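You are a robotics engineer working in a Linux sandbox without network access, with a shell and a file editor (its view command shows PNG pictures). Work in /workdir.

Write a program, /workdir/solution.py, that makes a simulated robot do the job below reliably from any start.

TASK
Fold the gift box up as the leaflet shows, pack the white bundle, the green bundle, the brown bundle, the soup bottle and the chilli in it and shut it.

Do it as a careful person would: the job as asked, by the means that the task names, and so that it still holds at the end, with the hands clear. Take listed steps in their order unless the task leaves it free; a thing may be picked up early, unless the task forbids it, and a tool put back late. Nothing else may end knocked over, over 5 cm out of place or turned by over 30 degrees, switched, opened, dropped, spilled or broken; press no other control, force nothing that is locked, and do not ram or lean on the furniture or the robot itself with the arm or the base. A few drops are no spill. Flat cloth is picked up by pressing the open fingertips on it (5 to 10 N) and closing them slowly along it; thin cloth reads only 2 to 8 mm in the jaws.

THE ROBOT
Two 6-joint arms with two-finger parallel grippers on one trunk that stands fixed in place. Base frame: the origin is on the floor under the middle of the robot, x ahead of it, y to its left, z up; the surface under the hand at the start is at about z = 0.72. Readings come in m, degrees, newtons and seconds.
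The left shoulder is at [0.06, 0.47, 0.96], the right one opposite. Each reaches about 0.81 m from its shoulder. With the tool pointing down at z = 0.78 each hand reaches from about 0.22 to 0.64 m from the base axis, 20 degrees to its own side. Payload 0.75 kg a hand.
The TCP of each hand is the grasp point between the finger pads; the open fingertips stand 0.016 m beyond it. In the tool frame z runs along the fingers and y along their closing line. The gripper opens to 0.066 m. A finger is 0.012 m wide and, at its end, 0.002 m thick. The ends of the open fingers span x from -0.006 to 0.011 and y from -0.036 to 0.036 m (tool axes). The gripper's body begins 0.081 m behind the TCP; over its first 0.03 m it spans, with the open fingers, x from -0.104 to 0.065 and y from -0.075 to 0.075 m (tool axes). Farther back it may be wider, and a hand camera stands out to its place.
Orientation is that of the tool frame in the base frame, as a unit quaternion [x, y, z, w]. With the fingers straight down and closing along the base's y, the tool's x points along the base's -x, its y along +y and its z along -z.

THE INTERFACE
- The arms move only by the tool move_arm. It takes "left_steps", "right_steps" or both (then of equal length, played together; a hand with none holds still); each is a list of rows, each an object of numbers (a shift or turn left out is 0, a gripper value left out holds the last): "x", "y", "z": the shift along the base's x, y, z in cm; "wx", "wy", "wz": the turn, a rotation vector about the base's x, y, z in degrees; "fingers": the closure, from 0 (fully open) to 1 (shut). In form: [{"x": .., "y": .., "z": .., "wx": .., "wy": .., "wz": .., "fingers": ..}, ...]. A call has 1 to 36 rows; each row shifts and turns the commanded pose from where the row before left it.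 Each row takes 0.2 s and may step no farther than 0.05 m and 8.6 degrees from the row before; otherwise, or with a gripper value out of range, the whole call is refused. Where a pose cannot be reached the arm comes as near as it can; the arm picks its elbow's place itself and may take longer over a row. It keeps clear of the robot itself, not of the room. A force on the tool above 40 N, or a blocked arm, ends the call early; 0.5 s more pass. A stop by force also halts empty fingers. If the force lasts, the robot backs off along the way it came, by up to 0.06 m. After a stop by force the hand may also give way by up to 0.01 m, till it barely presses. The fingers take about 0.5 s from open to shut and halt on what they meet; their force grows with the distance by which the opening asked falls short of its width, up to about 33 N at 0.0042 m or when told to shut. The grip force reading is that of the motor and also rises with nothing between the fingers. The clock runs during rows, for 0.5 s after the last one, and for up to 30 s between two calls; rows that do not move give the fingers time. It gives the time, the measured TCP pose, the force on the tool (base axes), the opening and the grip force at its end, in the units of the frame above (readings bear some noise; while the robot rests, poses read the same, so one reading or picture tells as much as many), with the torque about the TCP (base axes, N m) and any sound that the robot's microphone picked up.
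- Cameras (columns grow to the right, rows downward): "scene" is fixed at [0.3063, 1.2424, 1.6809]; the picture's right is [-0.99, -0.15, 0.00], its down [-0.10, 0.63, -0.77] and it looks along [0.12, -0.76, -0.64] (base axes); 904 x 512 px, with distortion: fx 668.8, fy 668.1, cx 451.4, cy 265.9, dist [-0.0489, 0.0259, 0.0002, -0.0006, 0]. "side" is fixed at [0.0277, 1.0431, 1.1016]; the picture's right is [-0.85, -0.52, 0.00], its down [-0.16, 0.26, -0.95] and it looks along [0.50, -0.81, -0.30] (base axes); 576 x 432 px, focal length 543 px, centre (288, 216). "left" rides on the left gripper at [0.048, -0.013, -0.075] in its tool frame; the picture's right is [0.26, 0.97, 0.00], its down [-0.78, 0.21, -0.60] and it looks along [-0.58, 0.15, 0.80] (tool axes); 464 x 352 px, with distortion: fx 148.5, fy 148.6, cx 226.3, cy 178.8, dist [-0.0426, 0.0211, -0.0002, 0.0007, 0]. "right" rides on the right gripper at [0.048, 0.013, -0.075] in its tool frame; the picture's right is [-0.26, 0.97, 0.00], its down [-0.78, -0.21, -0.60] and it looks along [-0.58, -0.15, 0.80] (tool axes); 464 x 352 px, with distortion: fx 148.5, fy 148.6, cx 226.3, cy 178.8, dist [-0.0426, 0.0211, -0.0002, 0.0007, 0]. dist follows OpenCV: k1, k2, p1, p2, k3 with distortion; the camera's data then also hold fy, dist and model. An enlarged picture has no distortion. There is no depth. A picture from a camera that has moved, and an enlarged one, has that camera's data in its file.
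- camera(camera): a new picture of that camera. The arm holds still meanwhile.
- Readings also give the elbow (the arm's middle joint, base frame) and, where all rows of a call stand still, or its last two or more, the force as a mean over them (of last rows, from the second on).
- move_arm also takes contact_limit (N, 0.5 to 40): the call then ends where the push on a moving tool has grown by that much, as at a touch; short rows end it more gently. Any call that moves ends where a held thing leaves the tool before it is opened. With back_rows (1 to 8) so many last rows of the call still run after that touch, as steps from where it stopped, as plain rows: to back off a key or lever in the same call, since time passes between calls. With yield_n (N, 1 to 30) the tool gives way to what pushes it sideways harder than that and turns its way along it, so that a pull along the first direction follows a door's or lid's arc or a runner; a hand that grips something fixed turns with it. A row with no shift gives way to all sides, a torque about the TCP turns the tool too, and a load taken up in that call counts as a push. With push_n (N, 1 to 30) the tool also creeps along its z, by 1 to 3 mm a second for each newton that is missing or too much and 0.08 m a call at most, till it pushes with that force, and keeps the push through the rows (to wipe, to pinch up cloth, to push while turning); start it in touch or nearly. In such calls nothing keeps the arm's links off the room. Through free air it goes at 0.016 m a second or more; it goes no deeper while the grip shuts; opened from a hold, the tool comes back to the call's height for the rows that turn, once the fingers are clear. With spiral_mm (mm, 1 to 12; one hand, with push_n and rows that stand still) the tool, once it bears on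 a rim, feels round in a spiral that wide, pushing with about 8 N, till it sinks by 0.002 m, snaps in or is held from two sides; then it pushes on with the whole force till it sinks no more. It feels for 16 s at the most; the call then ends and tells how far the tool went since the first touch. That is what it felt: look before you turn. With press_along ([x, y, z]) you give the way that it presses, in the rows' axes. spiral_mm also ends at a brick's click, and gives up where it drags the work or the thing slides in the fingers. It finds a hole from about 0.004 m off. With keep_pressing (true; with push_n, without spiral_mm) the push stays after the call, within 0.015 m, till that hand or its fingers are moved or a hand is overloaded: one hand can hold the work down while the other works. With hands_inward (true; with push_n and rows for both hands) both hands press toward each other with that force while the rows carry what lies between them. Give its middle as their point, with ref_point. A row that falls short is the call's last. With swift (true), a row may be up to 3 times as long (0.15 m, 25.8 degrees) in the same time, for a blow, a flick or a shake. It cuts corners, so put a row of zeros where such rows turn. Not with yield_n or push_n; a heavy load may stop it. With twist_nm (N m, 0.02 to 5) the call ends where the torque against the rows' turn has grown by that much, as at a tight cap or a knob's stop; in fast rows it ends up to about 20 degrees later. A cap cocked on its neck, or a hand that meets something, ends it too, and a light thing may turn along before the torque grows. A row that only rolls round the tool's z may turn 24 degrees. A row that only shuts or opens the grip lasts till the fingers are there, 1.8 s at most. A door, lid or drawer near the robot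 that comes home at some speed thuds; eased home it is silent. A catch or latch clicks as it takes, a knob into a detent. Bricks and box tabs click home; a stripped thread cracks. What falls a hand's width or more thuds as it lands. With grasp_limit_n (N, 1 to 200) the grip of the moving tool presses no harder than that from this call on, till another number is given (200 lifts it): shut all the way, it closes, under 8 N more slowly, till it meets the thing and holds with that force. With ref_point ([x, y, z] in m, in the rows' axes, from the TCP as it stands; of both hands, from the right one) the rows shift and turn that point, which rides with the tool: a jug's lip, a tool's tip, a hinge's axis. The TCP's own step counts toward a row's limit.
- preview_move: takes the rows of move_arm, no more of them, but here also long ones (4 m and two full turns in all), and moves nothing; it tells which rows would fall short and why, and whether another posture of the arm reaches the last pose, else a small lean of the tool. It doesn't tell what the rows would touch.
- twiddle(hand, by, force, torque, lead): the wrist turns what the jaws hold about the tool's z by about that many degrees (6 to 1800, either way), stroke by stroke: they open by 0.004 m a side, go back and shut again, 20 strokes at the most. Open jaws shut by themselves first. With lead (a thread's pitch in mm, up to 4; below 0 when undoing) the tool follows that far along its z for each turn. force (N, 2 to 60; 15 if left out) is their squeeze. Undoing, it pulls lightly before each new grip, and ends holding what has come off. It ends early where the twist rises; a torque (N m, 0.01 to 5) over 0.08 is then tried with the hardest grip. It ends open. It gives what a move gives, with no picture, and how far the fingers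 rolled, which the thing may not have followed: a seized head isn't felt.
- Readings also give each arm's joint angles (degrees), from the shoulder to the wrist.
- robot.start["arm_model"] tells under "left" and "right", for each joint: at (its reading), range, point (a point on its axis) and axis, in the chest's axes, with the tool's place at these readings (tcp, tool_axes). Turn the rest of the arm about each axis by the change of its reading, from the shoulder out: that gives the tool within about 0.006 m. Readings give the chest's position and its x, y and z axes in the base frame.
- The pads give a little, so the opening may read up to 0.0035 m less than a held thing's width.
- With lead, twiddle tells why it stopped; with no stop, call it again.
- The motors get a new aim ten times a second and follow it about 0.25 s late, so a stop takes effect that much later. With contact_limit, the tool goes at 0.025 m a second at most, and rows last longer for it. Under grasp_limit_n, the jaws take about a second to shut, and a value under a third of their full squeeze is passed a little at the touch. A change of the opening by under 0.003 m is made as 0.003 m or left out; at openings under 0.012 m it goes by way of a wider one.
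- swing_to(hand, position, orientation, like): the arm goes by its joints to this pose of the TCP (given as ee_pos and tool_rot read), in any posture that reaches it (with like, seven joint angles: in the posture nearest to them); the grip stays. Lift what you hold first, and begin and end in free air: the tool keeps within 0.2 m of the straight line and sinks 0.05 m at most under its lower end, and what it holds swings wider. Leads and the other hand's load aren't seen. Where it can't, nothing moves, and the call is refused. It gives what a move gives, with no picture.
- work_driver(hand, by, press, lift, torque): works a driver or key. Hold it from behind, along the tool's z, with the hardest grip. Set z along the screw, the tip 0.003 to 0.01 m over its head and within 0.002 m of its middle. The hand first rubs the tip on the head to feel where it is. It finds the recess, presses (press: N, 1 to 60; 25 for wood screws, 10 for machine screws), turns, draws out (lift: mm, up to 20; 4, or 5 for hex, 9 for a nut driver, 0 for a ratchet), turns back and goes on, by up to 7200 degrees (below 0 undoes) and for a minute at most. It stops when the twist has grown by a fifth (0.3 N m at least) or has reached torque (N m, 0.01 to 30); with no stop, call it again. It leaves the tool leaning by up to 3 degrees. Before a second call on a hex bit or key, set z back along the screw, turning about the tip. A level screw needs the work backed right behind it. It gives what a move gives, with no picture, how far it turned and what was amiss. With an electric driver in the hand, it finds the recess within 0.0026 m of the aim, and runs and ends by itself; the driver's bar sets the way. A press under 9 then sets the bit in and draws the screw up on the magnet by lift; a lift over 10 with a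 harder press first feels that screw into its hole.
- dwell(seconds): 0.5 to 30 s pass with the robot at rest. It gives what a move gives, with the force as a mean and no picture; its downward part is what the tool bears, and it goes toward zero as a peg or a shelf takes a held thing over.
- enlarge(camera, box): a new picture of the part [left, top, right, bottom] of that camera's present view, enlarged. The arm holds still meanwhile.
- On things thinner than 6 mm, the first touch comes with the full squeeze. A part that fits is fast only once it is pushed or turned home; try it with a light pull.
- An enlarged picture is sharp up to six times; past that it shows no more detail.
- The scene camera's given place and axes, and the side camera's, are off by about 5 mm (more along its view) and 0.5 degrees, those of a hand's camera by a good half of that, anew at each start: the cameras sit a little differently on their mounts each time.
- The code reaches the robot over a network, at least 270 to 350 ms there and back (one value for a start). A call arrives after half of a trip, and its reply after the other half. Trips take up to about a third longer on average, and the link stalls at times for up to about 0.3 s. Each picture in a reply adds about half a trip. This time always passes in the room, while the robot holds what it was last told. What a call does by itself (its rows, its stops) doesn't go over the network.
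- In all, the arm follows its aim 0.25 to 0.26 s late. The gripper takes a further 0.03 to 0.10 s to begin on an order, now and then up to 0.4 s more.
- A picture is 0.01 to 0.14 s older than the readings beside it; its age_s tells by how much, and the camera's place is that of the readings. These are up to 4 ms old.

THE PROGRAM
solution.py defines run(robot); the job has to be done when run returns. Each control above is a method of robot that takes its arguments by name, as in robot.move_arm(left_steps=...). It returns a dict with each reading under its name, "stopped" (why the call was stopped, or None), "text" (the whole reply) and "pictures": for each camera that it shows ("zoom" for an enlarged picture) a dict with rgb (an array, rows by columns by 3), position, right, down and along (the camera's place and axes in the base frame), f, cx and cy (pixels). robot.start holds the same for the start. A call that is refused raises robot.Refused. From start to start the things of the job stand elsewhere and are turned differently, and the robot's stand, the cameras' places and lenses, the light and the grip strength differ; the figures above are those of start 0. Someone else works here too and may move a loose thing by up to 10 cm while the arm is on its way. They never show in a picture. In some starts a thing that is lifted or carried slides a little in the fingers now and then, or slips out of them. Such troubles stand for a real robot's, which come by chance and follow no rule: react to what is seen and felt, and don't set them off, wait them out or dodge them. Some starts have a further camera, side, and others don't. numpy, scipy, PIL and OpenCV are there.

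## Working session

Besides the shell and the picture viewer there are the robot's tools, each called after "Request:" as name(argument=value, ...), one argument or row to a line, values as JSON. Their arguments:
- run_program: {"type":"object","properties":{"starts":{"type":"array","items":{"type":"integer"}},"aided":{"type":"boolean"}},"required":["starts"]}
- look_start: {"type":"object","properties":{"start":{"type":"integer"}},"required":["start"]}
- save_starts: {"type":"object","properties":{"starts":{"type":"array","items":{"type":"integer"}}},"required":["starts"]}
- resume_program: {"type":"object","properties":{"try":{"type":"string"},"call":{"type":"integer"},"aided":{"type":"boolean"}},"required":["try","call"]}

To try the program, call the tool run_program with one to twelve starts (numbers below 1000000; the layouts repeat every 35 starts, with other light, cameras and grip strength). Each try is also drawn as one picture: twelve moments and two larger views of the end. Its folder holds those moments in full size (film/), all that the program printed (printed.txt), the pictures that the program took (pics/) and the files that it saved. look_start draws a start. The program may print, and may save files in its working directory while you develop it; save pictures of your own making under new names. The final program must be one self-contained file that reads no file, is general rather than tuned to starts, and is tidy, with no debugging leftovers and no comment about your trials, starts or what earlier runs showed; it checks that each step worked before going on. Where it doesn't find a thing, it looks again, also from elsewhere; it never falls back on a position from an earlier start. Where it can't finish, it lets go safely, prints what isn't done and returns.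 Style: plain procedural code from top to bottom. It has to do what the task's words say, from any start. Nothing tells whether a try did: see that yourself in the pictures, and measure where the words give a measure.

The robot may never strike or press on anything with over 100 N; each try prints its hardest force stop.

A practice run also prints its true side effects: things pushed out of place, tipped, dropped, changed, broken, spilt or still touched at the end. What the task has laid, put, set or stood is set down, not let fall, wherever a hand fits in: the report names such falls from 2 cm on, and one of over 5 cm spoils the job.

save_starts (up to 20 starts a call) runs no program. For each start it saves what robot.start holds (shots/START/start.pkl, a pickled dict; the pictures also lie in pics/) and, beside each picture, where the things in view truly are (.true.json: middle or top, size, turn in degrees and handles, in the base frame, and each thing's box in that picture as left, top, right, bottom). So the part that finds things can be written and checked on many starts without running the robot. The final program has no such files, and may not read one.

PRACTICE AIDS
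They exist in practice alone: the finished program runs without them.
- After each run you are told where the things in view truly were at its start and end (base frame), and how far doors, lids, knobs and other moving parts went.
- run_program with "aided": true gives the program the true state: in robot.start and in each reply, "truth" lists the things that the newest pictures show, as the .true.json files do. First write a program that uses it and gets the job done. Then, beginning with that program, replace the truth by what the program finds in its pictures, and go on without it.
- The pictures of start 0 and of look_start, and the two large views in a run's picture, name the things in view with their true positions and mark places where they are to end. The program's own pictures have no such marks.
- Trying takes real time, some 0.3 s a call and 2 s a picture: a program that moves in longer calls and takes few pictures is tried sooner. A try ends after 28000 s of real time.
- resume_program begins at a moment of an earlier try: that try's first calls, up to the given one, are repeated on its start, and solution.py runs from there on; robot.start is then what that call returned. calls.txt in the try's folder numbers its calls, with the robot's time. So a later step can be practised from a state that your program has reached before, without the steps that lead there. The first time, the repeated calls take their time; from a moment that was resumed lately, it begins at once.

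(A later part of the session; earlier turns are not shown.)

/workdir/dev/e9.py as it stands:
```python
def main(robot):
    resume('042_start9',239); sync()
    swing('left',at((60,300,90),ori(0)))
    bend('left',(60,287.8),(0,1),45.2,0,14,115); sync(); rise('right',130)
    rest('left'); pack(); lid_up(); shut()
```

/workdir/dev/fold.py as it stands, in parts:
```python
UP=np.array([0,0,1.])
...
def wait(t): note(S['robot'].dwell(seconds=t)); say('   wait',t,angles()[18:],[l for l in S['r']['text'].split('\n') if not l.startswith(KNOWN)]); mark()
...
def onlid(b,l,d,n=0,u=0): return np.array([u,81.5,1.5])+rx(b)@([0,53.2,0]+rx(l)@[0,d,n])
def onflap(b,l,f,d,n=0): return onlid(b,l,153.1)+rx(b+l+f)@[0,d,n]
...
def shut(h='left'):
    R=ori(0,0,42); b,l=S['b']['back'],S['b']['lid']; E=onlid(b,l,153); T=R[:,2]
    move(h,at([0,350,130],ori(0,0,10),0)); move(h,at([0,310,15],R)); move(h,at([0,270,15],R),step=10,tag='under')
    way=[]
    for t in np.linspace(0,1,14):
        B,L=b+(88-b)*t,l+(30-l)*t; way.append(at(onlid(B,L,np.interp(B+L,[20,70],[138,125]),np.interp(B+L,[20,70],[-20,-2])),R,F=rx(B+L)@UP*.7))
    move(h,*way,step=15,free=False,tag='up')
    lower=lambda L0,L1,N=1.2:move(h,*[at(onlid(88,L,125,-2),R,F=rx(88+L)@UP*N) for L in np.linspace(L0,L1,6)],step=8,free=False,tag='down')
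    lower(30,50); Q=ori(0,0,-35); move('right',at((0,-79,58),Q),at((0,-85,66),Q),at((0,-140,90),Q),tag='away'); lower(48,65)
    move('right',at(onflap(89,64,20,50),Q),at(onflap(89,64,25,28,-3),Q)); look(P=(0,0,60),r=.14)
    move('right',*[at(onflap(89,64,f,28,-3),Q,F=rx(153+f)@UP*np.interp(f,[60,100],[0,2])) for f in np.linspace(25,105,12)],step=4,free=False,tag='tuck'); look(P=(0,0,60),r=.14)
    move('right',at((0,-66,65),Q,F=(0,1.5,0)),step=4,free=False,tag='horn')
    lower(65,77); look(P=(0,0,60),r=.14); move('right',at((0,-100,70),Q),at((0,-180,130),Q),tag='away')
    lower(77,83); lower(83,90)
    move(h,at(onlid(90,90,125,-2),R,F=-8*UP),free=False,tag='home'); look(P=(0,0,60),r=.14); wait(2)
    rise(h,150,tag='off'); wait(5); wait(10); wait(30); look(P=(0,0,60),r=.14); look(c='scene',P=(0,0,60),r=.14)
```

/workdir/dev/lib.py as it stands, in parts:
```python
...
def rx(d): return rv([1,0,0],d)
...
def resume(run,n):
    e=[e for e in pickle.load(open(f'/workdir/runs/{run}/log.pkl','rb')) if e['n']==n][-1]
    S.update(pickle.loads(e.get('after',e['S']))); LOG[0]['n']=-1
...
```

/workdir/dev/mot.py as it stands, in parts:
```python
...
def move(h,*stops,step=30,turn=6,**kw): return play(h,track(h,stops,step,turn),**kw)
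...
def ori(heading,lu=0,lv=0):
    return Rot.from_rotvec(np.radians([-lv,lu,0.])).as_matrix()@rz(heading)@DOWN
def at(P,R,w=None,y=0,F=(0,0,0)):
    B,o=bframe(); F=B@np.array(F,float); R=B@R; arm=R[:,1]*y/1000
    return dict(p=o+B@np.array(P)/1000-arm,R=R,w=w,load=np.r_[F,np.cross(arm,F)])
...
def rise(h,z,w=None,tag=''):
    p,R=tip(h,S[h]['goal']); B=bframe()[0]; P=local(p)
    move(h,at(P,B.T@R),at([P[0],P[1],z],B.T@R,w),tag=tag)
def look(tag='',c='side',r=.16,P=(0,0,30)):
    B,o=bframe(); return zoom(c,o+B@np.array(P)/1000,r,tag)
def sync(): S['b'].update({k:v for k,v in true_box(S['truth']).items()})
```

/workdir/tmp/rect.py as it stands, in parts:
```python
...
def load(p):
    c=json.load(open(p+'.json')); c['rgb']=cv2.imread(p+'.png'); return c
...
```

```bash
cd /workdir; dev/last 3 440
```

```text
/workdir/runs/045_start9
243 bend L(62 243 33.7) e(2 2 -1) f(-1.4 -1.8 1) Fz1 w66   B-1 Flap112
244 bent L(61 270 82.8) e(1 1 -0) f(0.1 -0.4 0) Fz-3 w66   Flap57
251 grip f10 R(-94 -248 7.8) e(0 0 -1) f(-1.0 -0.7 5) Fz1 w23  402 -56 722 y1 t0 F90 T78 I101 LF90
255 put R(0 -43 13.3) e(0 0 1) f(0.1 -0.0 -1) Fz2 w23  402 -57 721 y1 t0 RS89 RB82 LB84
261 grip f10 R(-47 -329 9.2) e(1 -1 0) f(-0.3 0.4 -0) Fz2 w23  402 -59 722 y1 t0 B-1 Flap57 RW95 LW94
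265 put R(-1 -14 11.2) e(-1 0 -1) f(0.1 0.1 0) Fz1 w23   RS89 RB82 LB84
271 grip f10 R(-3 -401 8.7) e(0 0 -0) f(0.5 0.1 -0) Fz1 w23  402 -59 721 y1 t0 B1 Flap57 RW95 LW94
275 put R(-1 16 11.2) e(-1 1 -1) f(0.5 0.4 -0) Fz0 w23   RS89 LS89 RB82 LB84
281 grip f10 R(148 -179 8.4) e(1 1 -1) f(-0.6 -0.4 1) Fz0 w32   B1 Flap57 LW94
285 put R(30 50 13.0) e(0 0 1) f(-0.3 -0.4 -0) Fz1 w32   LS89 LB84
291 grip f10 R(111 -297 8.7) e(1 1 -0) f(-0.1 -0.2 0) Fz3 w35   B1 Flap57 RW95 LW94
295 put R(-51 51 11.2) e(1 1 -1) f(-0.3 -0.5 1) Fz1 w35   LS89 RB82 LB84
white bundle [ -3. -13.  13.] 0.0 0
green bundle [-3. 17. 13.] 0.0 0
brown bundle [ -2. -42.  13.] 0.0 0
soup bottle [28. 51. 15.] 0.0 0
chilli [-52.  50.  16.] 90.0 0
leaflet [343. 120. 133.] -82.0 0
300 hold R(-2 -79 56.8) e(-2 0 -0) f(1.0 1.1 -12) Fz18 w0   Flap57
303 grip f33 L(0 295 20.5) e(0 -2 -1) f(-0.9 1.2 2) Fz1 w2   B0 Flap64 RW95 LW94
304 lift L(2 188 186.6) e(2 1 0) f(-1.5 0.6 2) Fz-3 w2  402 -58 722 y1 t0 B43 Lid14 Flap66
305 back L(0 275 95.8) e(0 0 -0) f(0.3 -0.2 -0) Fz-1 w2  402 -58 721 y1 t0 B18 Lid3
306 grip f0 L(0 276 95.8) e(0 0 -0) f(0.1 -0.2 -0) Fz0 w50   B14 Lid1 Flap57
307 off L(0 278 158.6) e(0 0 -0) f(-0.0 -0.1 0) Fz-1 w50   LS89
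310 under L(-2 269 15.3) e(-2 -1 0) f(-0.0 0.1 -1) Fz2 w0   LW94
311 up L(2 28 164.1) e(2 2 -2) f(-0.7 0.1 1) Fz1 w0   B90 Lid26
312 down L(2 -7 138.2) e(2 1 -2) f(-0.7 -0.0 0) Fz1 w0   Lid47
313 away R(-1 -141 89.0) e(-1 -1 -1) f(0.3 0.6 -0) Fz-2 w0   
314 down L(1 -26 112.7) e(1 1 -0) f(-0.6 0.2 -1) Fz2 w0   Lid62
317 tuck R(-1 -63 97.5) e(-1 0 0) f(-0.6 1.1 1) Fz1 w0  402 -56 721 y1 t0 B85 Lid70 Flap92 RS89
319 horn R(0 -65 66.1) e(0 1 1) f(-0.3 0.9 -1) Fz2 w0  402 -44 721 y1 t0 B86 Lid76 Flap86 RW94 LW93
320 down L(0 -39 98.5) e(0 -3 10) f(1.1 -2.0 -6) Fz11 w0  403 -45 721 y1 t0 B90 Lid72 Flap89
322 away R(2 -181 128.1) e(2 -1 -2) f(-0.6 0.1 0) Fz-2 w0   B89 Lid77 Flap57
323 down L(0 -39 75.0) e(0 1 -1) f(-0.5 0.7 -0) Fz2 w0   Lid83
324 down L(1 -43 65.7) e(1 -1 5) f(0.2 -0.5 -3) Fz6 w0   B90 Lid86 Flap34
325 home L(1 -43 61.9) e(1 0 5) f(1.0 -2.2 -12) Fz14 w0  403 -46 721 y1 t0 Lid88 Flap14
   wait 2  t0 B90 F90 T78 I101 Lid88 Flap13 RS89 LF90 RW94 LW93 []
328 off L(1 -43 149.2) e(1 0 -1) f(-0.5 0.8 1) Fz-2 w0   B82 Lid61 Flap33
   wait 5  t0 B82 F90 T78 I101 Lid61 Flap34 RS89 LF90 RW94 LW93 []
   wait 10  t0 B82 F90 T78 I101 Lid61 Flap34 RS89 LF90 RW94 LW93 []
   wait 30  t0 B82 F90 T78 I101 Lid61 Flap34 RS89 LF90 RW94 LW93 []
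```

```bash
cd /workdir/dev; python3 - <<'E'
s=open('fold.py').read()
a=s.index("    move('right',at(onflap(89,64,20,50)"); b=s.index("    move(h,at(onlid(90,90,125,-2),R,F=-8")
s=s[:a]+'''    move('right',at(onflap(88,64,30,50),Q),at(onflap(88,64,40,26,-3),Q))
    arc=lambda a,b:[at(onflap(88,65,f,26,-3),Q,F=rx(153+f)@UP*np.interp(f,[70,110],[0,1.5])) for f in np.linspace(a,b,8)]
    move('right',*arc(40,92),step=4,free=False,tag='take'); look(P=(0,0,60),r=.14)
    move(h,at(onlid(88,65,120,-25),R),at((0,110,90),R),at((0,100,42),R)); move(h,at((0,85,42),R,F=(0,-1,0)),step=3,free=False,tag='back')
    move('right',*arc(92,112),step=4,free=False,tag='tuck'); look(P=(0,0,60),r=.14)
    move('right',at((0,-64,63),Q,F=(0,1.5,0)),step=4,free=False,tag='horn'); look(P=(0,0,60),r=.14)
    move('right',at((0,-85,64),Q),step=4,free=False,tag='let'); move('right',at((0,-180,130),Q),tag='away')
    move(h,at((0,100,42),R),at((0,110,90),R),at(onlid(88,68,125,-15),R))
    lower(70,83); lower(83,90)
'''+s[b:]
open('fold.py','w').write(s)
s=open('e9.py').read().replace('115','135'); open('e9.py','w').write(s)
E
./mk fold.py e9.py; python3 dry.py 9 042_start9 239
```

```text
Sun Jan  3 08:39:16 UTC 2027
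dry ok, t=954
```

Request:
resume_program(
  try="042_start9",
  call=239,
  aided=true,
)

```text
start 9: the program ran to its end; ended at 1014 s after 98 calls; force stops 0; side effects: gift box lid is still touched; picture: runs/046_start9/film.png
truly, at the start (base frame, m): gift box middle [0.399, 0.111, 0.721], turned 15.0 degrees; white bundle middle [0.467, -0.145, 0.73], turned -7.0 degrees; gift box inside top [0.398, 0.113, 0.723], turned 15.0 degrees; green bundle middle [0.341, -0.219, 0.73], turned -3.0 degrees; brown bundle middle [0.313, -0.306, 0.73], turned 2.0 degrees; soup bottle middle [0.552, -0.236, 0.732], turned 88.0 degrees; chilli middle [0.517, -0.355, 0.733], turned 4.0 degrees; gift box left front ear middle [0.303, -0.026, 0.721], turned to -0.0 degrees (shut 90.0, open 0.0); gift box left side middle [0.275, 0.078, 0.721], turned to 0.0 degrees (shut 90.0, open 0.0); gift box front wall middle [0.427, 0.007, 0.721], turned to -0.0 degrees (shut 90.0, open 0.0); gift box wall top middle [0.435, -0.022, 0.721], turned to -0.0 degrees (shut 90.0, open 0.0); gift box inner wall middle [0.442, -0.05, 0.721], turned to -0.0 degrees (shut 90.0, open 0.0); gift box left back ear middle [0.247, 0.182, 0.721], turned to 0.0 degrees (shut 90.0, open 0.0); gift box back wall middle [0.37, 0.216, 0.721], turned to -0.0 degrees (shut 90.0, open 0.0); gift box right front ear middle [0.55, 0.041, 0.721], turned to -0.0 degrees (shut 90.0, open 0.0); gift box right side middle [0.522, 0.145, 0.721], turned to 0.0 degrees (shut 90.0, open 0.0)
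truly, at the end (base frame, m): gift box middle [0.403, -0.071, 0.721], turned 1.0 degrees; white bundle middle [0.402, -0.083, 0.733], turned 1.0 degrees; gift box inside top [0.403, -0.07, 0.723], turned 1.0 degrees; green bundle middle [0.401, -0.054, 0.733], turned 2.0 degrees; brown bundle middle [0.403, -0.113, 0.733], turned 1.0 degrees; soup bottle middle [0.43, -0.019, 0.735], turned 1.0 degrees; chilli middle [0.351, -0.021, 0.736], turned 83.0 degrees; gift box lid flap middle [0.404, -0.125, 0.869], turned to 36.4 degrees (shut 90.0, open 0.0); gift box lid middle [0.402, -0.043, 0.821], turned to 59.7 degrees (shut 90.0, open 0.0); gift box wall top middle [0.405, -0.15, 0.775], turned to 77.7 degrees (shut 90.0, open 0.0); gift box right lid wing middle [0.498, -0.056, 0.807], turned to 94.7 degrees (shut 90.0, open 0.0); gift box left lid wing middle [0.307, -0.061, 0.807], turned to 93.7 degrees (shut 90.0, open 0.0); gift box inner wall middle [0.405, -0.146, 0.75], turned to 101.3 degrees (shut 90.0, open 0.0); gift box front wall middle [0.405, -0.153, 0.748], turned to 89.6 degrees (shut 90.0, open 0.0); gift box right side middle [0.505, -0.069, 0.748], turned to 89.1 degrees (shut 90.0, open 0.0); gift box back wall middle [0.401, 0.014, 0.748], turned to 82.3 degrees (shut 90.0, open 0.0)
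truly, parts that move: gift box left front ear turns from 90 (shut) to 0 (open) degrees: -0 at the start, -0 to -0 on the way, -0 at the end; gift box left side turns from 90 (shut) to 0 (open) degrees: 0 at the start, 0 to 89.1 on the way, 89.1 at the end; gift box front wall turns from 90 (shut) to 0 (open) degrees: -0 at the start, -0 to 90.5 on the way, 89.6 at the end; gift box wall top turns from 90 (shut) to 0 (open) degrees: -0 at the start, -0 to 77.8 on the way, 77.7 at the end; gift box inner wall turns from 90 (shut) to 0 (open) degrees: -0 at the start, -0 to 101.3 on the way, 101.3 at the end; gift box left back ear turns from 90 (shut) to 0 (open) degrees: 0 at the start, 0 to 89.2 on the way, 88.4 at the end; gift box back wall turns from 90 (shut) to 0 (open) degrees: -0 at the start, -0.1 to 90.5 on the way, 82.3 at the end; gift box right front ear turns from 90 (shut) to 0 (open) degrees: -0 at the start, -0 to -0 on the way, -0 at the end
```

```bash
cd /workdir; N=24 dev/last 3 440; head -2 runs/046*/out.txt
```

```text
/workdir/runs/046_start9
303 grip f33 L(0 295 20.7) e(0 -2 -1) f(-0.1 0.7 0) Fz5 w2   B0 Flap64 RW95
304 lift L(2 188 186.3) e(2 2 0) f(-1.4 0.5 2) Fz-3 w2  402 -60 722 y2 t0 B44 Lid13 Flap66 RB86
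305 back L(0 275 96.1) e(0 -1 0) f(0.2 -0.1 -1) Fz-1 w2  402 -59 721 y1 t0 B20 Lid1 RB82
306 grip f0 L(0 275 96.2) e(0 0 0) f(-0.2 0.1 -0) Fz1 w50   B14 Lid-1
307 off L(0 277 158.8) e(0 -1 0) f(-0.8 0.8 1) Fz-2 w50   
310 under L(-1 271 14.7) e(-1 1 -0) f(0.9 -1.3 -2) Fz1 w0   
311 up L(1 27 164.3) e(1 1 -2) f(-0.4 -0.2 1) Fz1 w0   B90 B90 Lid26
312 down L(1 -8 138.6) e(1 0 -1) f(-0.2 -0.6 0) Fz1 w0   Lid47
313 away R(0 -141 89.1) e(0 -1 -1) f(-0.6 -0.3 0) Fz-2 w0   RB90
314 down L(1 -28 112.8) e(1 -1 -0) f(-0.4 0.3 0) Fz2 w0   Lid62 LS89
316 take R(0 -68 101.6) e(0 -1 -0) f(-0.1 0.9 -0) Fz2 w0   B86 B86 Lid68 Flap85
319 back L(-1 86 40.3) e(-1 1 -2) f(0.3 -1.5 1) Fz1 w0   B85 B85 Lid69 Flap86 RB89 LB89
320 tuck R(-4 -55 98.8) e(-4 3 0) f(-0.3 -0.1 1) Fz1 w0  402 -68 721 y1 t0 B74 B75 Lid41 Flap70 RB88 LB88
322 horn R(-4 -59 64.3) e(-4 5 1) f(0.4 0.5 -0) Fz1 w0   RS89 LS89
324 let R(1 -85 63.8) e(1 0 -0) f(0.6 0.7 -0) Fz-2 w0   RW95 LW94
325 away R(2 -182 129.5) e(2 -2 -0) f(-0.3 0.7 -1) Fz-2 w0   LS89
327 down L(0 -41 75.7) e(0 -1 -0) f(-0.2 0.3 -1) Fz3 w0  403 -70 721 y1 t0 B90 I101 B90 Lid80 Flap68
328 down L(1 -43 65.4) e(1 -2 4) f(0.7 -1.3 -4) Fz7 w0   Lid86 Flap40
329 home L(1 -45 61.3) e(1 -1 5) f(1.0 -2.1 -11) Fz13 w0  403 -71 721 y1 t0 Lid88 Flap14
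   wait 2  t0 B90 F90 T78 I101 B90 Lid88 Flap14 RS89 LS89 RW95 LW94 []
332 off L(2 -43 149.3) e(2 0 -1) f(-1.1 1.8 1) Fz-2 w0   B82 B82 Lid60 Flap36
   wait 5  t0 B82 F90 T78 I101 B82 Lid60 Flap36 RS89 LS89 RW95 LW94 []
   wait 10  t0 B82 F90 T78 I101 B82 Lid60 Flap36 RS89 LS89 RW95 LW94 []
   wait 30  t0 B82 F90 T78 I101 B82 Lid60 Flap36 RS89 LS89 RW95 LW94 []
243 bend L(63 232 27.2) e(3 2 -1) f(-1.7 -1.1 0) Fz2 w66   B-1 I101 Flap134
244 bent L(60 268 83.3) e(0 0 0) f(0.5 -0.3 -0) Fz-3 w66   Flap69
```

```bash
cd /workdir/dev; python3 - <<'E'
s=open('fold.py').read()
a=s.index("    lower=lambda L0"); b=s.index("    rise(h,150,tag='off')")
s=s[:a]+'''    def astride(L): return at(onlid(88,L,61,-2),ori(0,0,min(45,98-L)),OPEN,-33,F=rx(88+L)@UP*1.2)
    lower=lambda L0,L1:move(h,*[astride(L) for L in np.linspace(L0,L1,8)],step=8,free=False,tag='down')
    move(h,at(onlid(88,35,95,-2),R),free=False,step=10,grasp_limit_n=200); lower(42,52); look(P=(0,0,60),r=.14,c='scene')
    Q=ori(0,0,-35); move('right',at((0,-79,58),Q),at((0,-85,66),Q),at((0,-140,90),Q),tag='away'); lower(52,65)
    move('right',at(onflap(88,64,30,55),Q),at(onflap(88,64,40,30,-3),Q))
    move('right',*[at(onflap(88,64,f,30,-3),Q,F=rx(153+f)@UP*np.interp(f,[70,110],[0,1.5])) for f in np.linspace(40,106,12)],step=4,free=False,tag='tuck'); look(P=(0,0,60),r=.14)
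    move('right',at((0,-65,64),Q,F=(0,1.2,0)),step=4,free=False,tag='horn')
    lower(65,80); look(P=(0,0,60),r=.14)
    move('right',at((0,-85,65),Q),step=4,free=False,tag='let'); move('right',at((0,-180,130),Q),tag='away')
    lower(80,91); move(h,at(onlid(90,90,61,-2),ori(0,0,8),y=-33,F=-8*UP),free=False,tag='home'); look(P=(0,0,60),r=.14); wait(2)
'''+s[b:]
open('fold.py','w').write(s)
open('e9.py','w').write('''def main(robot):
    resume('046_start9',307); sync(); shut()
''')
E
./mk fold.py e9.py; python3 dry.py 9 046_start9 307
```

```text
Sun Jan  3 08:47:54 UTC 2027
dry ok, t=956
```

Request:
resume_program(
  try="046_start9",
  call=307,
  aided=true,
)

```text
start 9: the program ran to its end; ended at 1007 s after 27 calls; force stops 0; side effects: none; picture: runs/047_start9/film.png
truly, at the start (base frame, m): gift box middle [0.399, 0.111, 0.721], turned 15.0 degrees; white bundle middle [0.467, -0.145, 0.73], turned -7.0 degrees; gift box inside top [0.398, 0.113, 0.723], turned 15.0 degrees; green bundle middle [0.341, -0.219, 0.73], turned -3.0 degrees; brown bundle middle [0.313, -0.306, 0.73], turned 2.0 degrees; soup bottle middle [0.552, -0.236, 0.732], turned 88.0 degrees; chilli middle [0.517, -0.355, 0.733], turned 4.0 degrees; gift box left front ear middle [0.303, -0.026, 0.721], turned to -0.0 degrees (shut 90.0, open 0.0); gift box left side middle [0.275, 0.078, 0.721], turned to 0.0 degrees (shut 90.0, open 0.0); gift box front wall middle [0.427, 0.007, 0.721], turned to -0.0 degrees (shut 90.0, open 0.0); gift box wall top middle [0.435, -0.022, 0.721], turned to -0.0 degrees (shut 90.0, open 0.0); gift box inner wall middle [0.442, -0.05, 0.721], turned to -0.0 degrees (shut 90.0, open 0.0); gift box left back ear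 middle [0.247, 0.182, 0.721], turned to 0.0 degrees (shut 90.0, open 0.0); gift box back wall middle [0.37, 0.216, 0.721], turned to -0.0 degrees (shut 90.0, open 0.0); gift box right front ear middle [0.55, 0.041, 0.721], turned to -0.0 degrees (shut 90.0, open 0.0); gift box right side middle [0.522, 0.145, 0.721], turned to 0.0 degrees (shut 90.0, open 0.0)
truly, at the end (base frame, m): gift box middle [0.403, -0.061, 0.721], turned 1.0 degrees; white bundle middle [0.402, -0.074, 0.733], turned 1.0 degrees; green bundle middle [0.402, -0.044, 0.733], turned 2.0 degrees; brown bundle middle [0.404, -0.103, 0.733], turned 1.0 degrees; soup bottle middle [0.43, -0.009, 0.735], turned 1.0 degrees; chilli middle [0.352, -0.011, 0.736], turned 91.0 degrees; gift box lid middle [0.403, -0.054, 0.773], turned to 93.6 degrees (shut 90.0, open 0.0); gift box back wall middle [0.402, 0.022, 0.748], turned to 87.7 degrees (shut 90.0, open 0.0); gift box wall top middle [0.405, -0.139, 0.775], turned to 77.8 degrees (shut 90.0, open 0.0); gift box right back ear middle [0.474, 0.019, 0.748], turned to 89.7 degrees (shut 90.0, open 0.0); gift box front wall middle [0.405, -0.143, 0.748], turned to 89.6 degrees (shut 90.0, open 0.0); gift box left back ear middle [0.33, 0.016, 0.748], turned to 89.7 degrees (shut 90.0, open 0.0); gift box inner wall middle [0.405, -0.136, 0.75], turned to 101.3 degrees (shut 90.0, open 0.0); gift box lid flap middle [0.405, -0.131, 0.749], turned to 86.3 degrees (shut 90.0, open 0.0); gift box right lid wing middle [0.499, -0.055, 0.752], turned to 94.3 degrees (shut 90.0, open 0.0); gift box right front ear middle [0.477, -0.138, 0.748], turned to 89.6 degrees (shut 90.0, open 0.0)
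truly, parts that move: gift box left front ear turns from 90 (shut) to 0 (open) degrees: -0 at the start, -0 to -0 on the way, -0 at the end; gift box left side turns from 90 (shut) to 0 (open) degrees: 0 at the start, 0 to 89.5 on the way, 89.5 at the end; gift box front wall turns from 90 (shut) to 0 (open) degrees: -0 at the start, -0 to 90.5 on the way, 89.6 at the end; gift box wall top turns from 90 (shut) to 0 (open) degrees: -0 at the start, -0 to 77.8 on the way, 77.8 at the end; gift box inner wall turns from 90 (shut) to 0 (open) degrees: -0 at the start, -0 to 101.3 on the way, 101.3 at the end; gift box left back ear turns from 90 (shut) to 0 (open) degrees: 0 at the start, 0 to 90 on the way, 89.7 at the end; gift box back wall turns from 90 (shut) to 0 (open) degrees: -0 at the start, -0 to 90.5 on the way, 87.7 at the end; gift box right front ear turns from 90 (shut) to 0 (open) degrees: -0 at the start, -0 to 89.6 on the way, 89.6 at the end
```

```bash
cd /workdir; N=24 dev/last 3 440
```

```text
/workdir/runs/047_start9
310 under L(0 272 14.8) e(0 2 -0) f(0.9 -1.7 -2) Fz2 w0   B13
311 up L(2 27 164.3) e(2 1 -2) f(0.1 -1.2 0) Fz0 w0   B90 B90 Lid27
313 down L(0 59 73.7) e(0 -2 2) f(-0.1 -0.3 -2) Fz5 w66   Lid48 RB90 LB90
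315 away R(1 -142 89.0) e(1 -2 -1) f(-0.0 0.4 1) Fz-2 w0   
316 down L(0 56 66.6) e(0 -2 0) f(-0.9 1.1 -0) Fz3 w66   Lid62
318 tuck R(1 -62 97.8) e(1 -1 0) f(-0.3 1.4 0) Fz2 w0   B89 Lid64 Flap107
320 horn R(0 -63 66.0) e(0 2 2) f(-0.1 0.6 -0) Fz2 w0   B88 B88 Lid66
321 down L(2 52 63.7) e(2 -3 5) f(0.2 -0.4 -4) Fz5 w66  403 -61 721 y1 t0 B89 B89 Lid75 Flap113
323 let R(1 -84 64.2) e(1 1 -1) f(0.3 0.1 0) Fz-2 w0   B87 B87 Lid80 Flap94 RB89 LB89
324 away R(2 -180 130.2) e(2 0 0) f(-1.2 -0.7 0) Fz-2 w0   RS89 LS89
325 down L(3 53 56.8) e(3 -2 3) f(-0.0 -0.1 -3) Fz4 w66   Lid89 Flap90 RB90 LB90 RW94
326 home L(1 54 52.2) e(1 0 0) f(0.7 -1.2 -9) Fz3 w66   B88 Lid93 Flap87 LW93
   wait 2  t0 B87 T78 B88 Lid93 Flap86 RS90 LS90 RB90 LB90 RW94 LW93 []
329 off L(2 52 149.1) e(2 -1 -1) f(-0.3 0.3 0) Fz-1 w66   F90 I101 Lid94 Flap86
   wait 5  t0 B87 F90 T78 I101 B88 Lid94 Flap86 RB90 LB90 RW94 LW93 []
   wait 10  t0 B87 F90 T78 I101 B88 Lid94 Flap86 RB90 LB90 RW94 LW93 []
   wait 30  t0 B87 F90 T78 I101 B88 Lid94 Flap86 RB90 LB90 RW94 LW93 []
```

View /workdir/tmp/m.png

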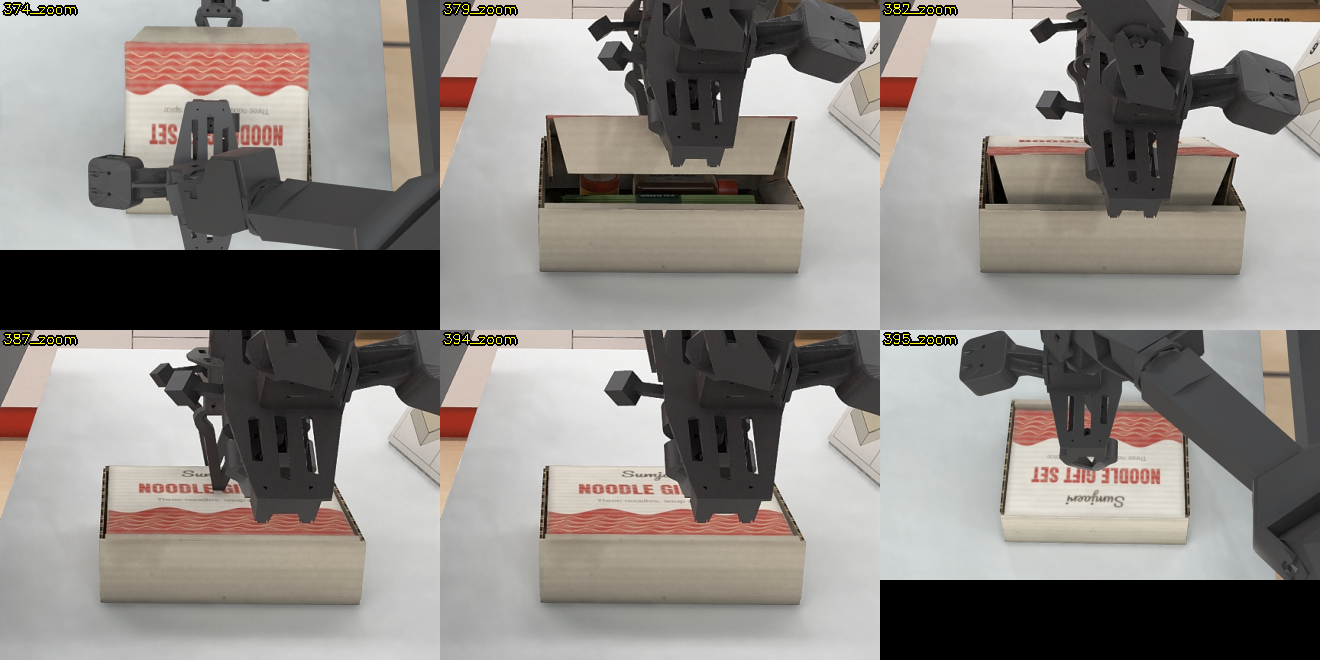

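```bash
cd /workdir/dev; cat cal.py e3.py top.py mont.py; python3 -c "
import pickle,numpy as np,json
np.set_printoptions(suppress=True,linewidth=200,precision=1)
c=pickle.load(open('../tmp/cals.pkl','rb'))
for s in c:
  for h in c[s]: x=c[s][h]; print(s,h,np.degrees(x[:6]),x[6:9]*1000,np.degrees(x[9:12]),np.degrees(x[12:]))
for s in range(20):
  st=pickle.load(open(f'../shots/{s}/start.pkl','rb')); T={}
  for c in st['pictures']:
    d=json.load(open(f'../shots/{s}/pics/000_{c}.true.json')); T.update({t['name']:t for t in (d if isinstance(d,list) else d['things'])})
  print(s,' '.join('%s(%d,%d,%d)'%(n[:3] if n!='gift box' else 'BOX',t['centre'][0]*1000,t['centre'][1]*1000,t.get('yaw',0)) for n,t in sorted(T.items()) if not n.startswith('gift box ')),np.array(st['pictures']['scene']['position']),'side' in st['pictures'])
"
```

```text
def eye(h,c,r,cal=None):
    """the hand camera's picture with its place put right"""
    cal=S['cal'][h] if cal is None else cal
    q=qnow(h,r); p,R=fk(h,q); P,Q=fk(h,q+bent(h,q,cal))
    A=Q@Rot.from_rotvec(cal[9:12]).as_matrix()@R.T@axes(c)
    return dict(c,position=P+Q@(R.T@(c['position']-p)+cal[6:9]),right=A[:,0],down=A[:,1],along=A[:,2])
def diff(a,b): return np.r_[a['position']-b['position'],Rot.from_matrix(axes(a)@axes(b).T).as_rotvec()]
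CAL0=np.zeros(16)
CALSD=np.r_[np.radians([1,1,1,3,3,4]),[.003]*3,np.radians([.3]*3),np.radians([2,2,4,4])]
def calibrate(h,views,b,rounds=((20,8,4),(10,4),(4,3))):
    cal=CAL0.copy()
    for it,rg in enumerate(rounds):
        obs=[]
        for c,r in views:
            k=eye(h,c,r,cal); x,o=fit_flat(k,b,ranges=rg,prior=(.01,)*3+(.06,)*3 if it==0 else (.005,)*3+(.02,)*3)
            if o['n']>25 and o['rms']<.5:
                C=np.linalg.inv(o['H'])*.5+np.diag([.0004**2]*3+[.002**2]*3); obs.append((c,r,moved(k,x),np.linalg.cholesky(np.linalg.inv(C)).T))
        from scipy.optimize import least_squares
        res=lambda z:np.concatenate([W@diff(m,eye(h,c,r,CAL0+z*CALSD)) for c,r,m,W in obs]+[z])
        cal=CAL0+least_squares(res,(cal-CAL0)/CALSD,loss='soft_l1',f_scale=2).x*CALSD
    return cal,obs
def main(robot):
    setup(); rng=np.random.default_rng(1); b=true_box(S['truth'])
    jgo('right',[.3,-.3,.9],tool(30))
    for h in ('left','right'):
        for k in range(24):
            while True:
                p=np.array([b['x']-.02,b['y']+(.05 if h=='left' else -.12),.83])+rng.uniform(-1,1,3)*[.1,.15,.06]
                hd=np.degrees(np.arctan2(p[1]+.47*SIGN[h],p[0]-.06))
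                R=tool(hd,rng.uniform(-20,25),rng.uniform(-100,100),rng.uniform(-30,30))
                q=solve(h,p,R)
                if q is not None and q[2]>.6 and q[4]>.4 and p[0]>.3 and abs(q[5]-S['goal'][h][5])<2.2: break
            try: go(h,p,R)
            except Bad as e: say(e); continue
            cam(h)
        go(h,[.3,-.35*SIGN[h],.9],tool(30*SIGN[h]))
import sys,pickle,json
exec(open('/workdir/dev/lib.py').read()+open('/workdir/dev/kin.py').read()+open('/workdir/dev/box.py').read())
ims=[]
for s in map(int,sys.argv[1:]):
    c=pickle.load(open(f'/workdir/shots/{s}/start.pkl','rb'))['pictures']['scene']
    k=.0032; X,Y=np.meshgrid(np.arange(.95,.05,-k),np.arange(.7,-.6,-k),indexing='ij')
    im=sample(c['rgb'][...,::-1].copy(),proj(c,np.stack([X,Y,0*X+.72],-1)))
    px=lambda x,y:(int((.7-y)/k),int((.95-x)/k))
    for x in(.2,.4,.6): cv2.line(im,px(x,.7),px(x,-.6),(255,120,0),1)
    cv2.line(im,px(.05,0),px(.95,0),(255,120,0),1)
    for p in rim(dict(x=.40,y=.08,yaw=0))[0][~RIM['crease']]: cv2.circle(im,px(*p[:2]),0,(0,0,255))
    cv2.putText(im,str(s),(3,14),0,.5,(0,0,255),2); ims.append(im)
while len(ims)%4: ims.append(ims[0]*0)
cv2.imwrite('/workdir/tmp/m.png',np.vstack([np.hstack(ims[i:i+4]) for i in range(0,len(ims),4)]))
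import sys,glob,cv2,numpy as np
def mont(ims,cols,out,w=None,labels=None):
    w=w or ims[0].shape[1]; h=max(int(round(im.shape[0]*w/im.shape[1])) for im in ims)
    rows=(len(ims)+cols-1)//cols; W=np.zeros((rows*h,cols*w,3),np.uint8)
    for i,im in enumerate(ims):
        hh=int(round(im.shape[0]*w/im.shape[1])); im=cv2.resize(im,(w,hh),interpolation=cv2.INTER_AREA if w<im.shape[1] else cv2.INTER_CUBIC)
        if labels: cv2.putText(im,labels[i],(3,13),0,0.45,(0,0,0),3); cv2.putText(im,labels[i],(3,13),0,0.45,(0,255,255),1)
        W[(i//cols)*h:(i//cols)*h+hh,(i%cols)*w:(i%cols+1)*w]=im
    cv2.imwrite(out,W)
if __name__=='__main__':
    cols=int(sys.argv[1]); w=int(sys.argv[2]); fs=sys.argv[3:]
    g=1.0
    if fs[0].startswith('g='): g=float(fs[0][2:]); fs=fs[1:]
    mont([(255*(cv2.imread(f)/255.)**g).astype(np.uint8) for f in fs],cols,'/workdir/tmp/m.png',w,[f.split('/')[-1][:-4] for f in fs])Traceback (most recent call last):
  File "<string>", line 6, in <module>
    for h in c[s]: x=c[s][h]; print(s,h,np.degrees(x[:6]),x[6:9]*1000,np.degrees(x[9:12]),np.degrees(x[12:]))
                     ~~~~^^^
IndexError: only integers, slices (`:`), ellipsis (`...`), numpy.newaxis (`None`) and integer or boolean arrays are valid indices
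```

```bash
cd /workdir/dev; python3 -c "
import pickle,numpy as np,json
np.set_printoptions(suppress=True,linewidth=200,precision=1)
c=pickle.load(open('../tmp/cals.pkl','rb'))
for s,x in c.items(): print(s,np.degrees(x[:6]),x[6:9]*1000,np.degrees(x[9:12]),np.degrees(x[12:]))
for s in range(20):
  st=pickle.load(open(f'../shots/{s}/start.pkl','rb')); T={}
  for c in st['pictures']:
    d=json.load(open(f'../shots/{s}/pics/000_{c}.true.json')); T.update({t['name']:t for t in (d if isinstance(d,list) else d['things'])})
  print(s,' '.join('%s(%d,%d,%d)'%(n[:2] if n!='gift box' else 'BOX',t['centre'][0]*100,t['centre'][1]*100,t.get('yaw',0)) for n,t in sorted(T.items()) if not n.startswith('gift box ')),np.array(st['pictures']['scene']['position']),'side' in st['pictures'])
"; python3 top.py 0 1 2 3 4 5 6 7 8 9 10 11 12 13 14 15 16 17 18 19
```

```text
(9, 'left') [-0.1 -1.1  0.9  1.2 -1.4 -0.2] [ 1.3 -3.1 -5. ] [-0.3 -0.2  0. ] [-0.9  0.7 -1.2  0. ]
(9, 'right') [-0.4 -0.7  0.7  1.1  0.1  4.7] [ 0.4 -1.2 -3.2] [0.4 0.2 0. ] [-1.2  1.9 -0.4  2. ]
(7, 'left') [-0.3 -0.1  0.   0.6  0.2  0. ] [-2.1  0.5  4. ] [-0.   0.1 -0. ] [-0.1  0.5  0.9 -0.7]
(7, 'right') [ 0.2 -0.3  0.8 -1.8  0.5  1. ] [-1.3 -0.5  4.3] [0.1 0.1 0. ] [-1.1  3.6  0.9  0.8]
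(8, 'left') [-1.2 -0.9  0.5  3.7 -0.2  0.6] [ 0.1  0.3 -0.1] [ 0.3 -0.1 -0. ] [-0.4  0.4 -3.1 -1. ]
(8, 'right') [-0.4 -0.2  0.4 -0.6  1.8  1. ] [ 0.3 -2.1 -0.5] [ 0.1 -0.2  0. ] [-1.2  3.7  0.4  1.4]
0 br(43,-10,0) ch(51,-20,-7) BOX(42,29,-25) gr(61,-14,-101) so(39,-23,-173) wh(43,0,-22) [0.3 1.2 1.7] True
1 br(35,-35,-126) ch(61,-19,-2) BOX(39,11,34) gr(52,-34,162) so(59,-11,-170) wh(34,-13,-35) [ 0.1 -0.4  1.7] True
2 br(28,-23,11) ch(27,-36,-158) BOX(30,15,11) gr(52,-31,-142) so(49,-4,-139) wh(32,-15,-4) [ 0.9 -0.2  1.6] True
3 br(51,-36,178) ch(70,-20,43) BOX(44,15,18) gr(42,-22,30) so(59,-6,-156) wh(36,-10,6) [0.2 1.  1.7] True
4 br(40,-26,103) ch(47,-27,-151) BOX(38,23,6) gr(32,-10,1) so(55,-12,160) wh(45,-3,-3) [0.2 0.8 1.5] True
5 br(46,-28,4) ch(50,-16,-173) BOX(36,23,-19) gr(35,-12,-17) so(30,-26,98) wh(36,0,-3) [-0.  -0.6  1.9] True
6 br(31,-18,136) ch(43,-8,82) BOX(36,22,11) gr(66,-14,-67) so(47,-27,-27) wh(35,0,-174) [ 0.1 -0.4  1.6] True
7 br(58,-8,-17) ch(43,-19,-16) BOX(37,17,-6) gr(50,-29,177) so(60,-23,180) wh(37,-6,-6) [ 0.  -0.3  1.6] True
8 br(29,-24,-85) ch(39,-28,-145) BOX(40,13,-14) gr(36,-9,5) so(56,-7,10) wh(65,-15,1) [-0.1 -0.5  1.4] True
9 br(31,-30,2) ch(51,-35,4) BOX(39,11,15) gr(34,-21,-3) so(55,-23,88) wh(46,-14,-7) [0.4 0.6 1.6] True
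10 br(55,5,-78) ch(53,-14,108) BOX(42,30,25) gr(40,3,3) so(38,-11,-160) wh(28,-22,15) [0.  0.9 1.4] True
11 br(36,-27,-141) ch(54,-18,-116) BOX(41,13,-30) gr(51,-40,12) so(59,-29,-38) wh(46,-12,-3) [0.2 0.9 1.4] True
12 br(51,-28,161) ch(51,-14,-58) BOX(34,15,0) gr(33,-14,-20) so(63,-9,38) wh(44,-5,-170) [0.2 0.7 1.5] True
13 br(51,-24,20) ch(51,-12,-148) BOX(38,26,14) gr(35,-13,13) so(58,-2,-36) wh(30,-1,3) [0.  0.8 1.4] True
14 br(43,-24,18) ch(58,-8,-174) BOX(36,31,21) gr(31,-10,-16) so(51,-6,67) wh(36,2,-13) [ 1.3 -0.3  1.5] True
15 br(43,-28,95) ch(53,2,29) BOX(42,26,4) gr(33,-11,10) so(55,-15,3) wh(40,-1,-1) [0.  0.8 1.4] True
16 br(50,-10,-118) ch(55,12,54) BOX(38,34,12) gr(32,-13,-118) le(68,41,-80) so(51,5,25) wh(36,6,19) [-0.1  0.9  1.4] True
17 br(39,-18,1) ch(54,-27,20) BOX(37,23,26) gr(41,-12,-3) so(37,-31,-53) wh(33,-1,8) [0.1 0.9 1.4] True
18 br(38,-38,87) ch(52,-34,-7) BOX(36,15,23) gr(35,-16,-40) so(46,-21,-100) wh(54,-19,97) [ 1.1 -0.2  1.4] True
19 br(40,-23,57) ch(52,-13,33) BOX(35,23,16) gr(36,-10,-4) so(58,2,-14) wh(39,-3,17) [0.3 0.8 1.5] True
```

View /workdir/tmp/m.png

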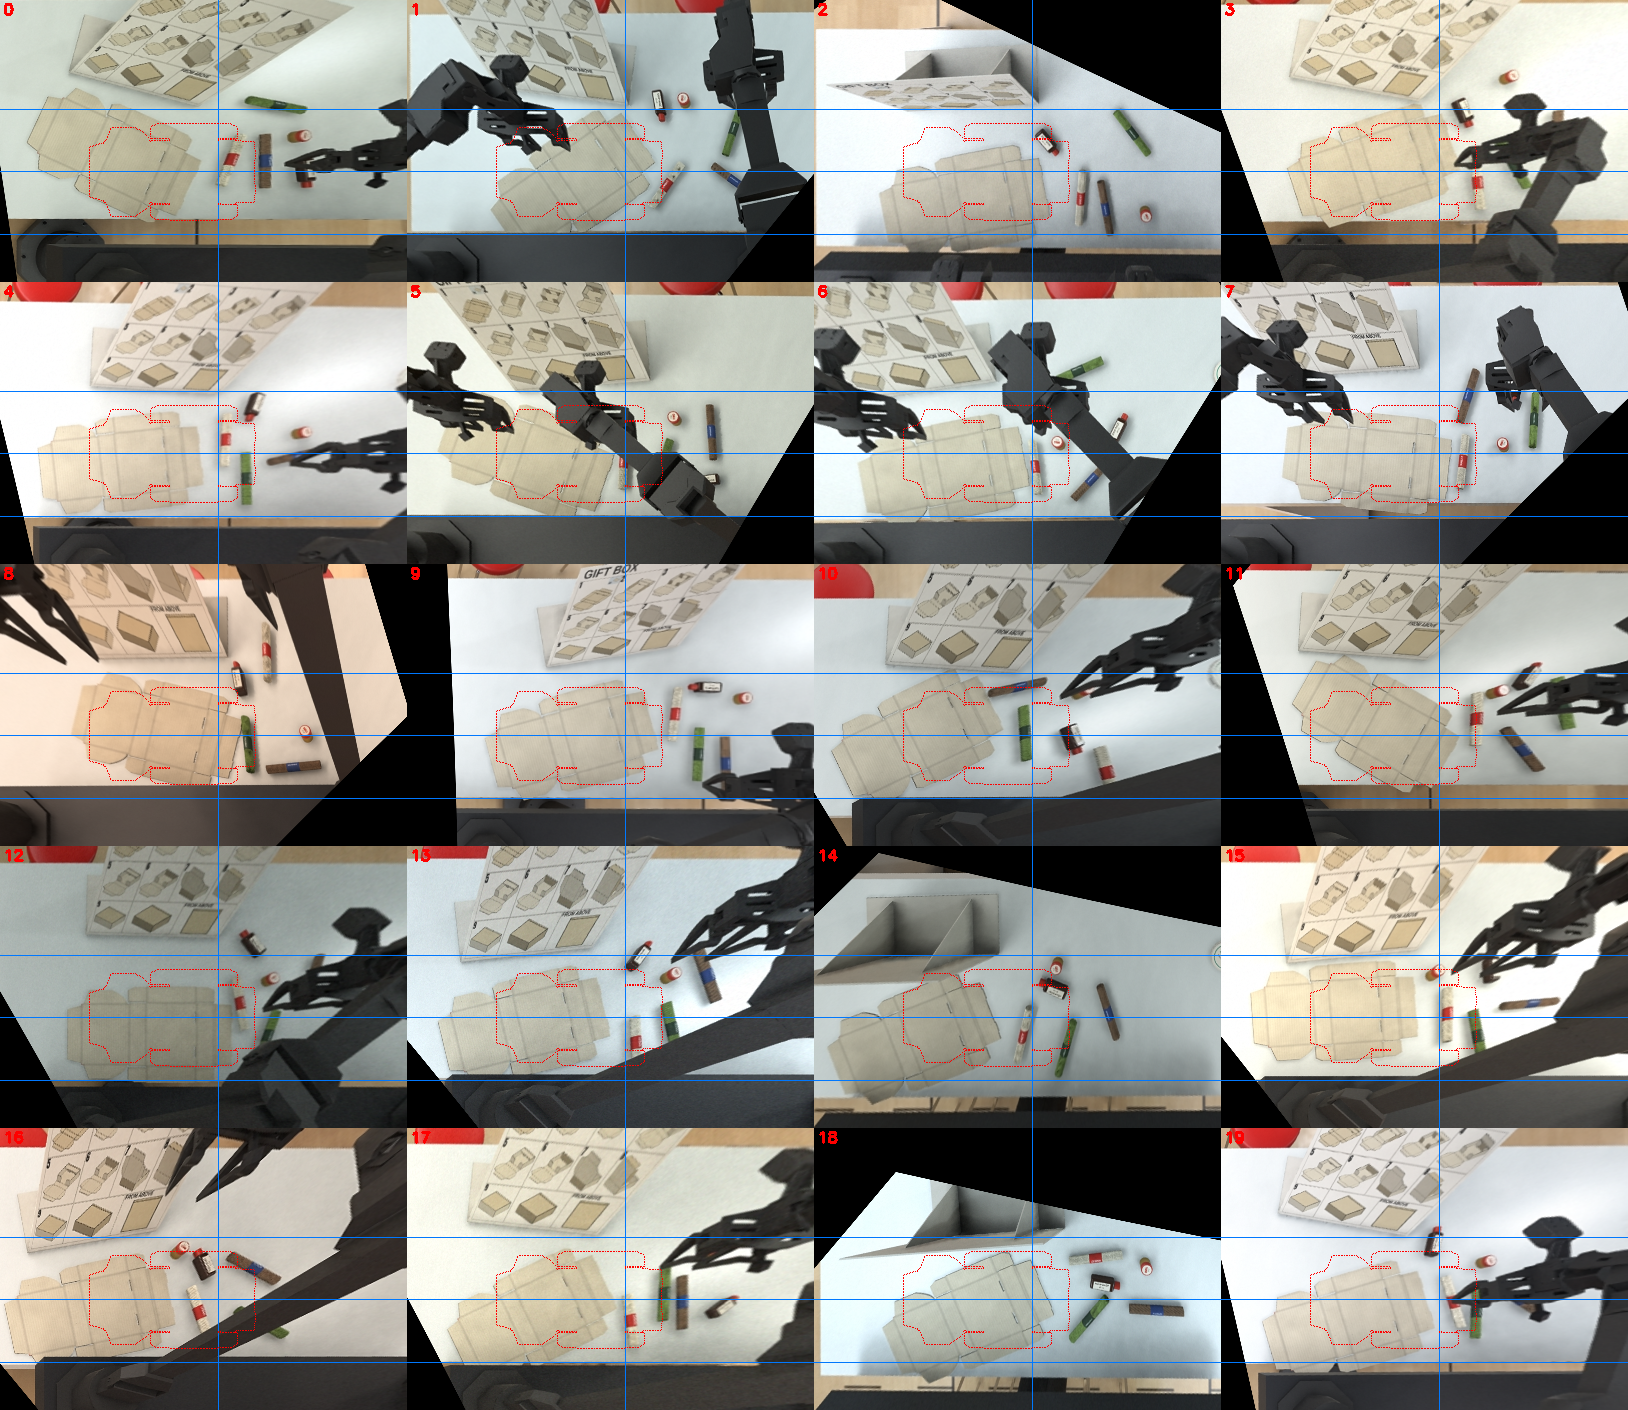

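```bash
cd /workdir; python3 dev/mont.py 4 400 shots/{0,8,12,14,16,18}/pics/000_{left,right}.png
```

```text
(no output)
```

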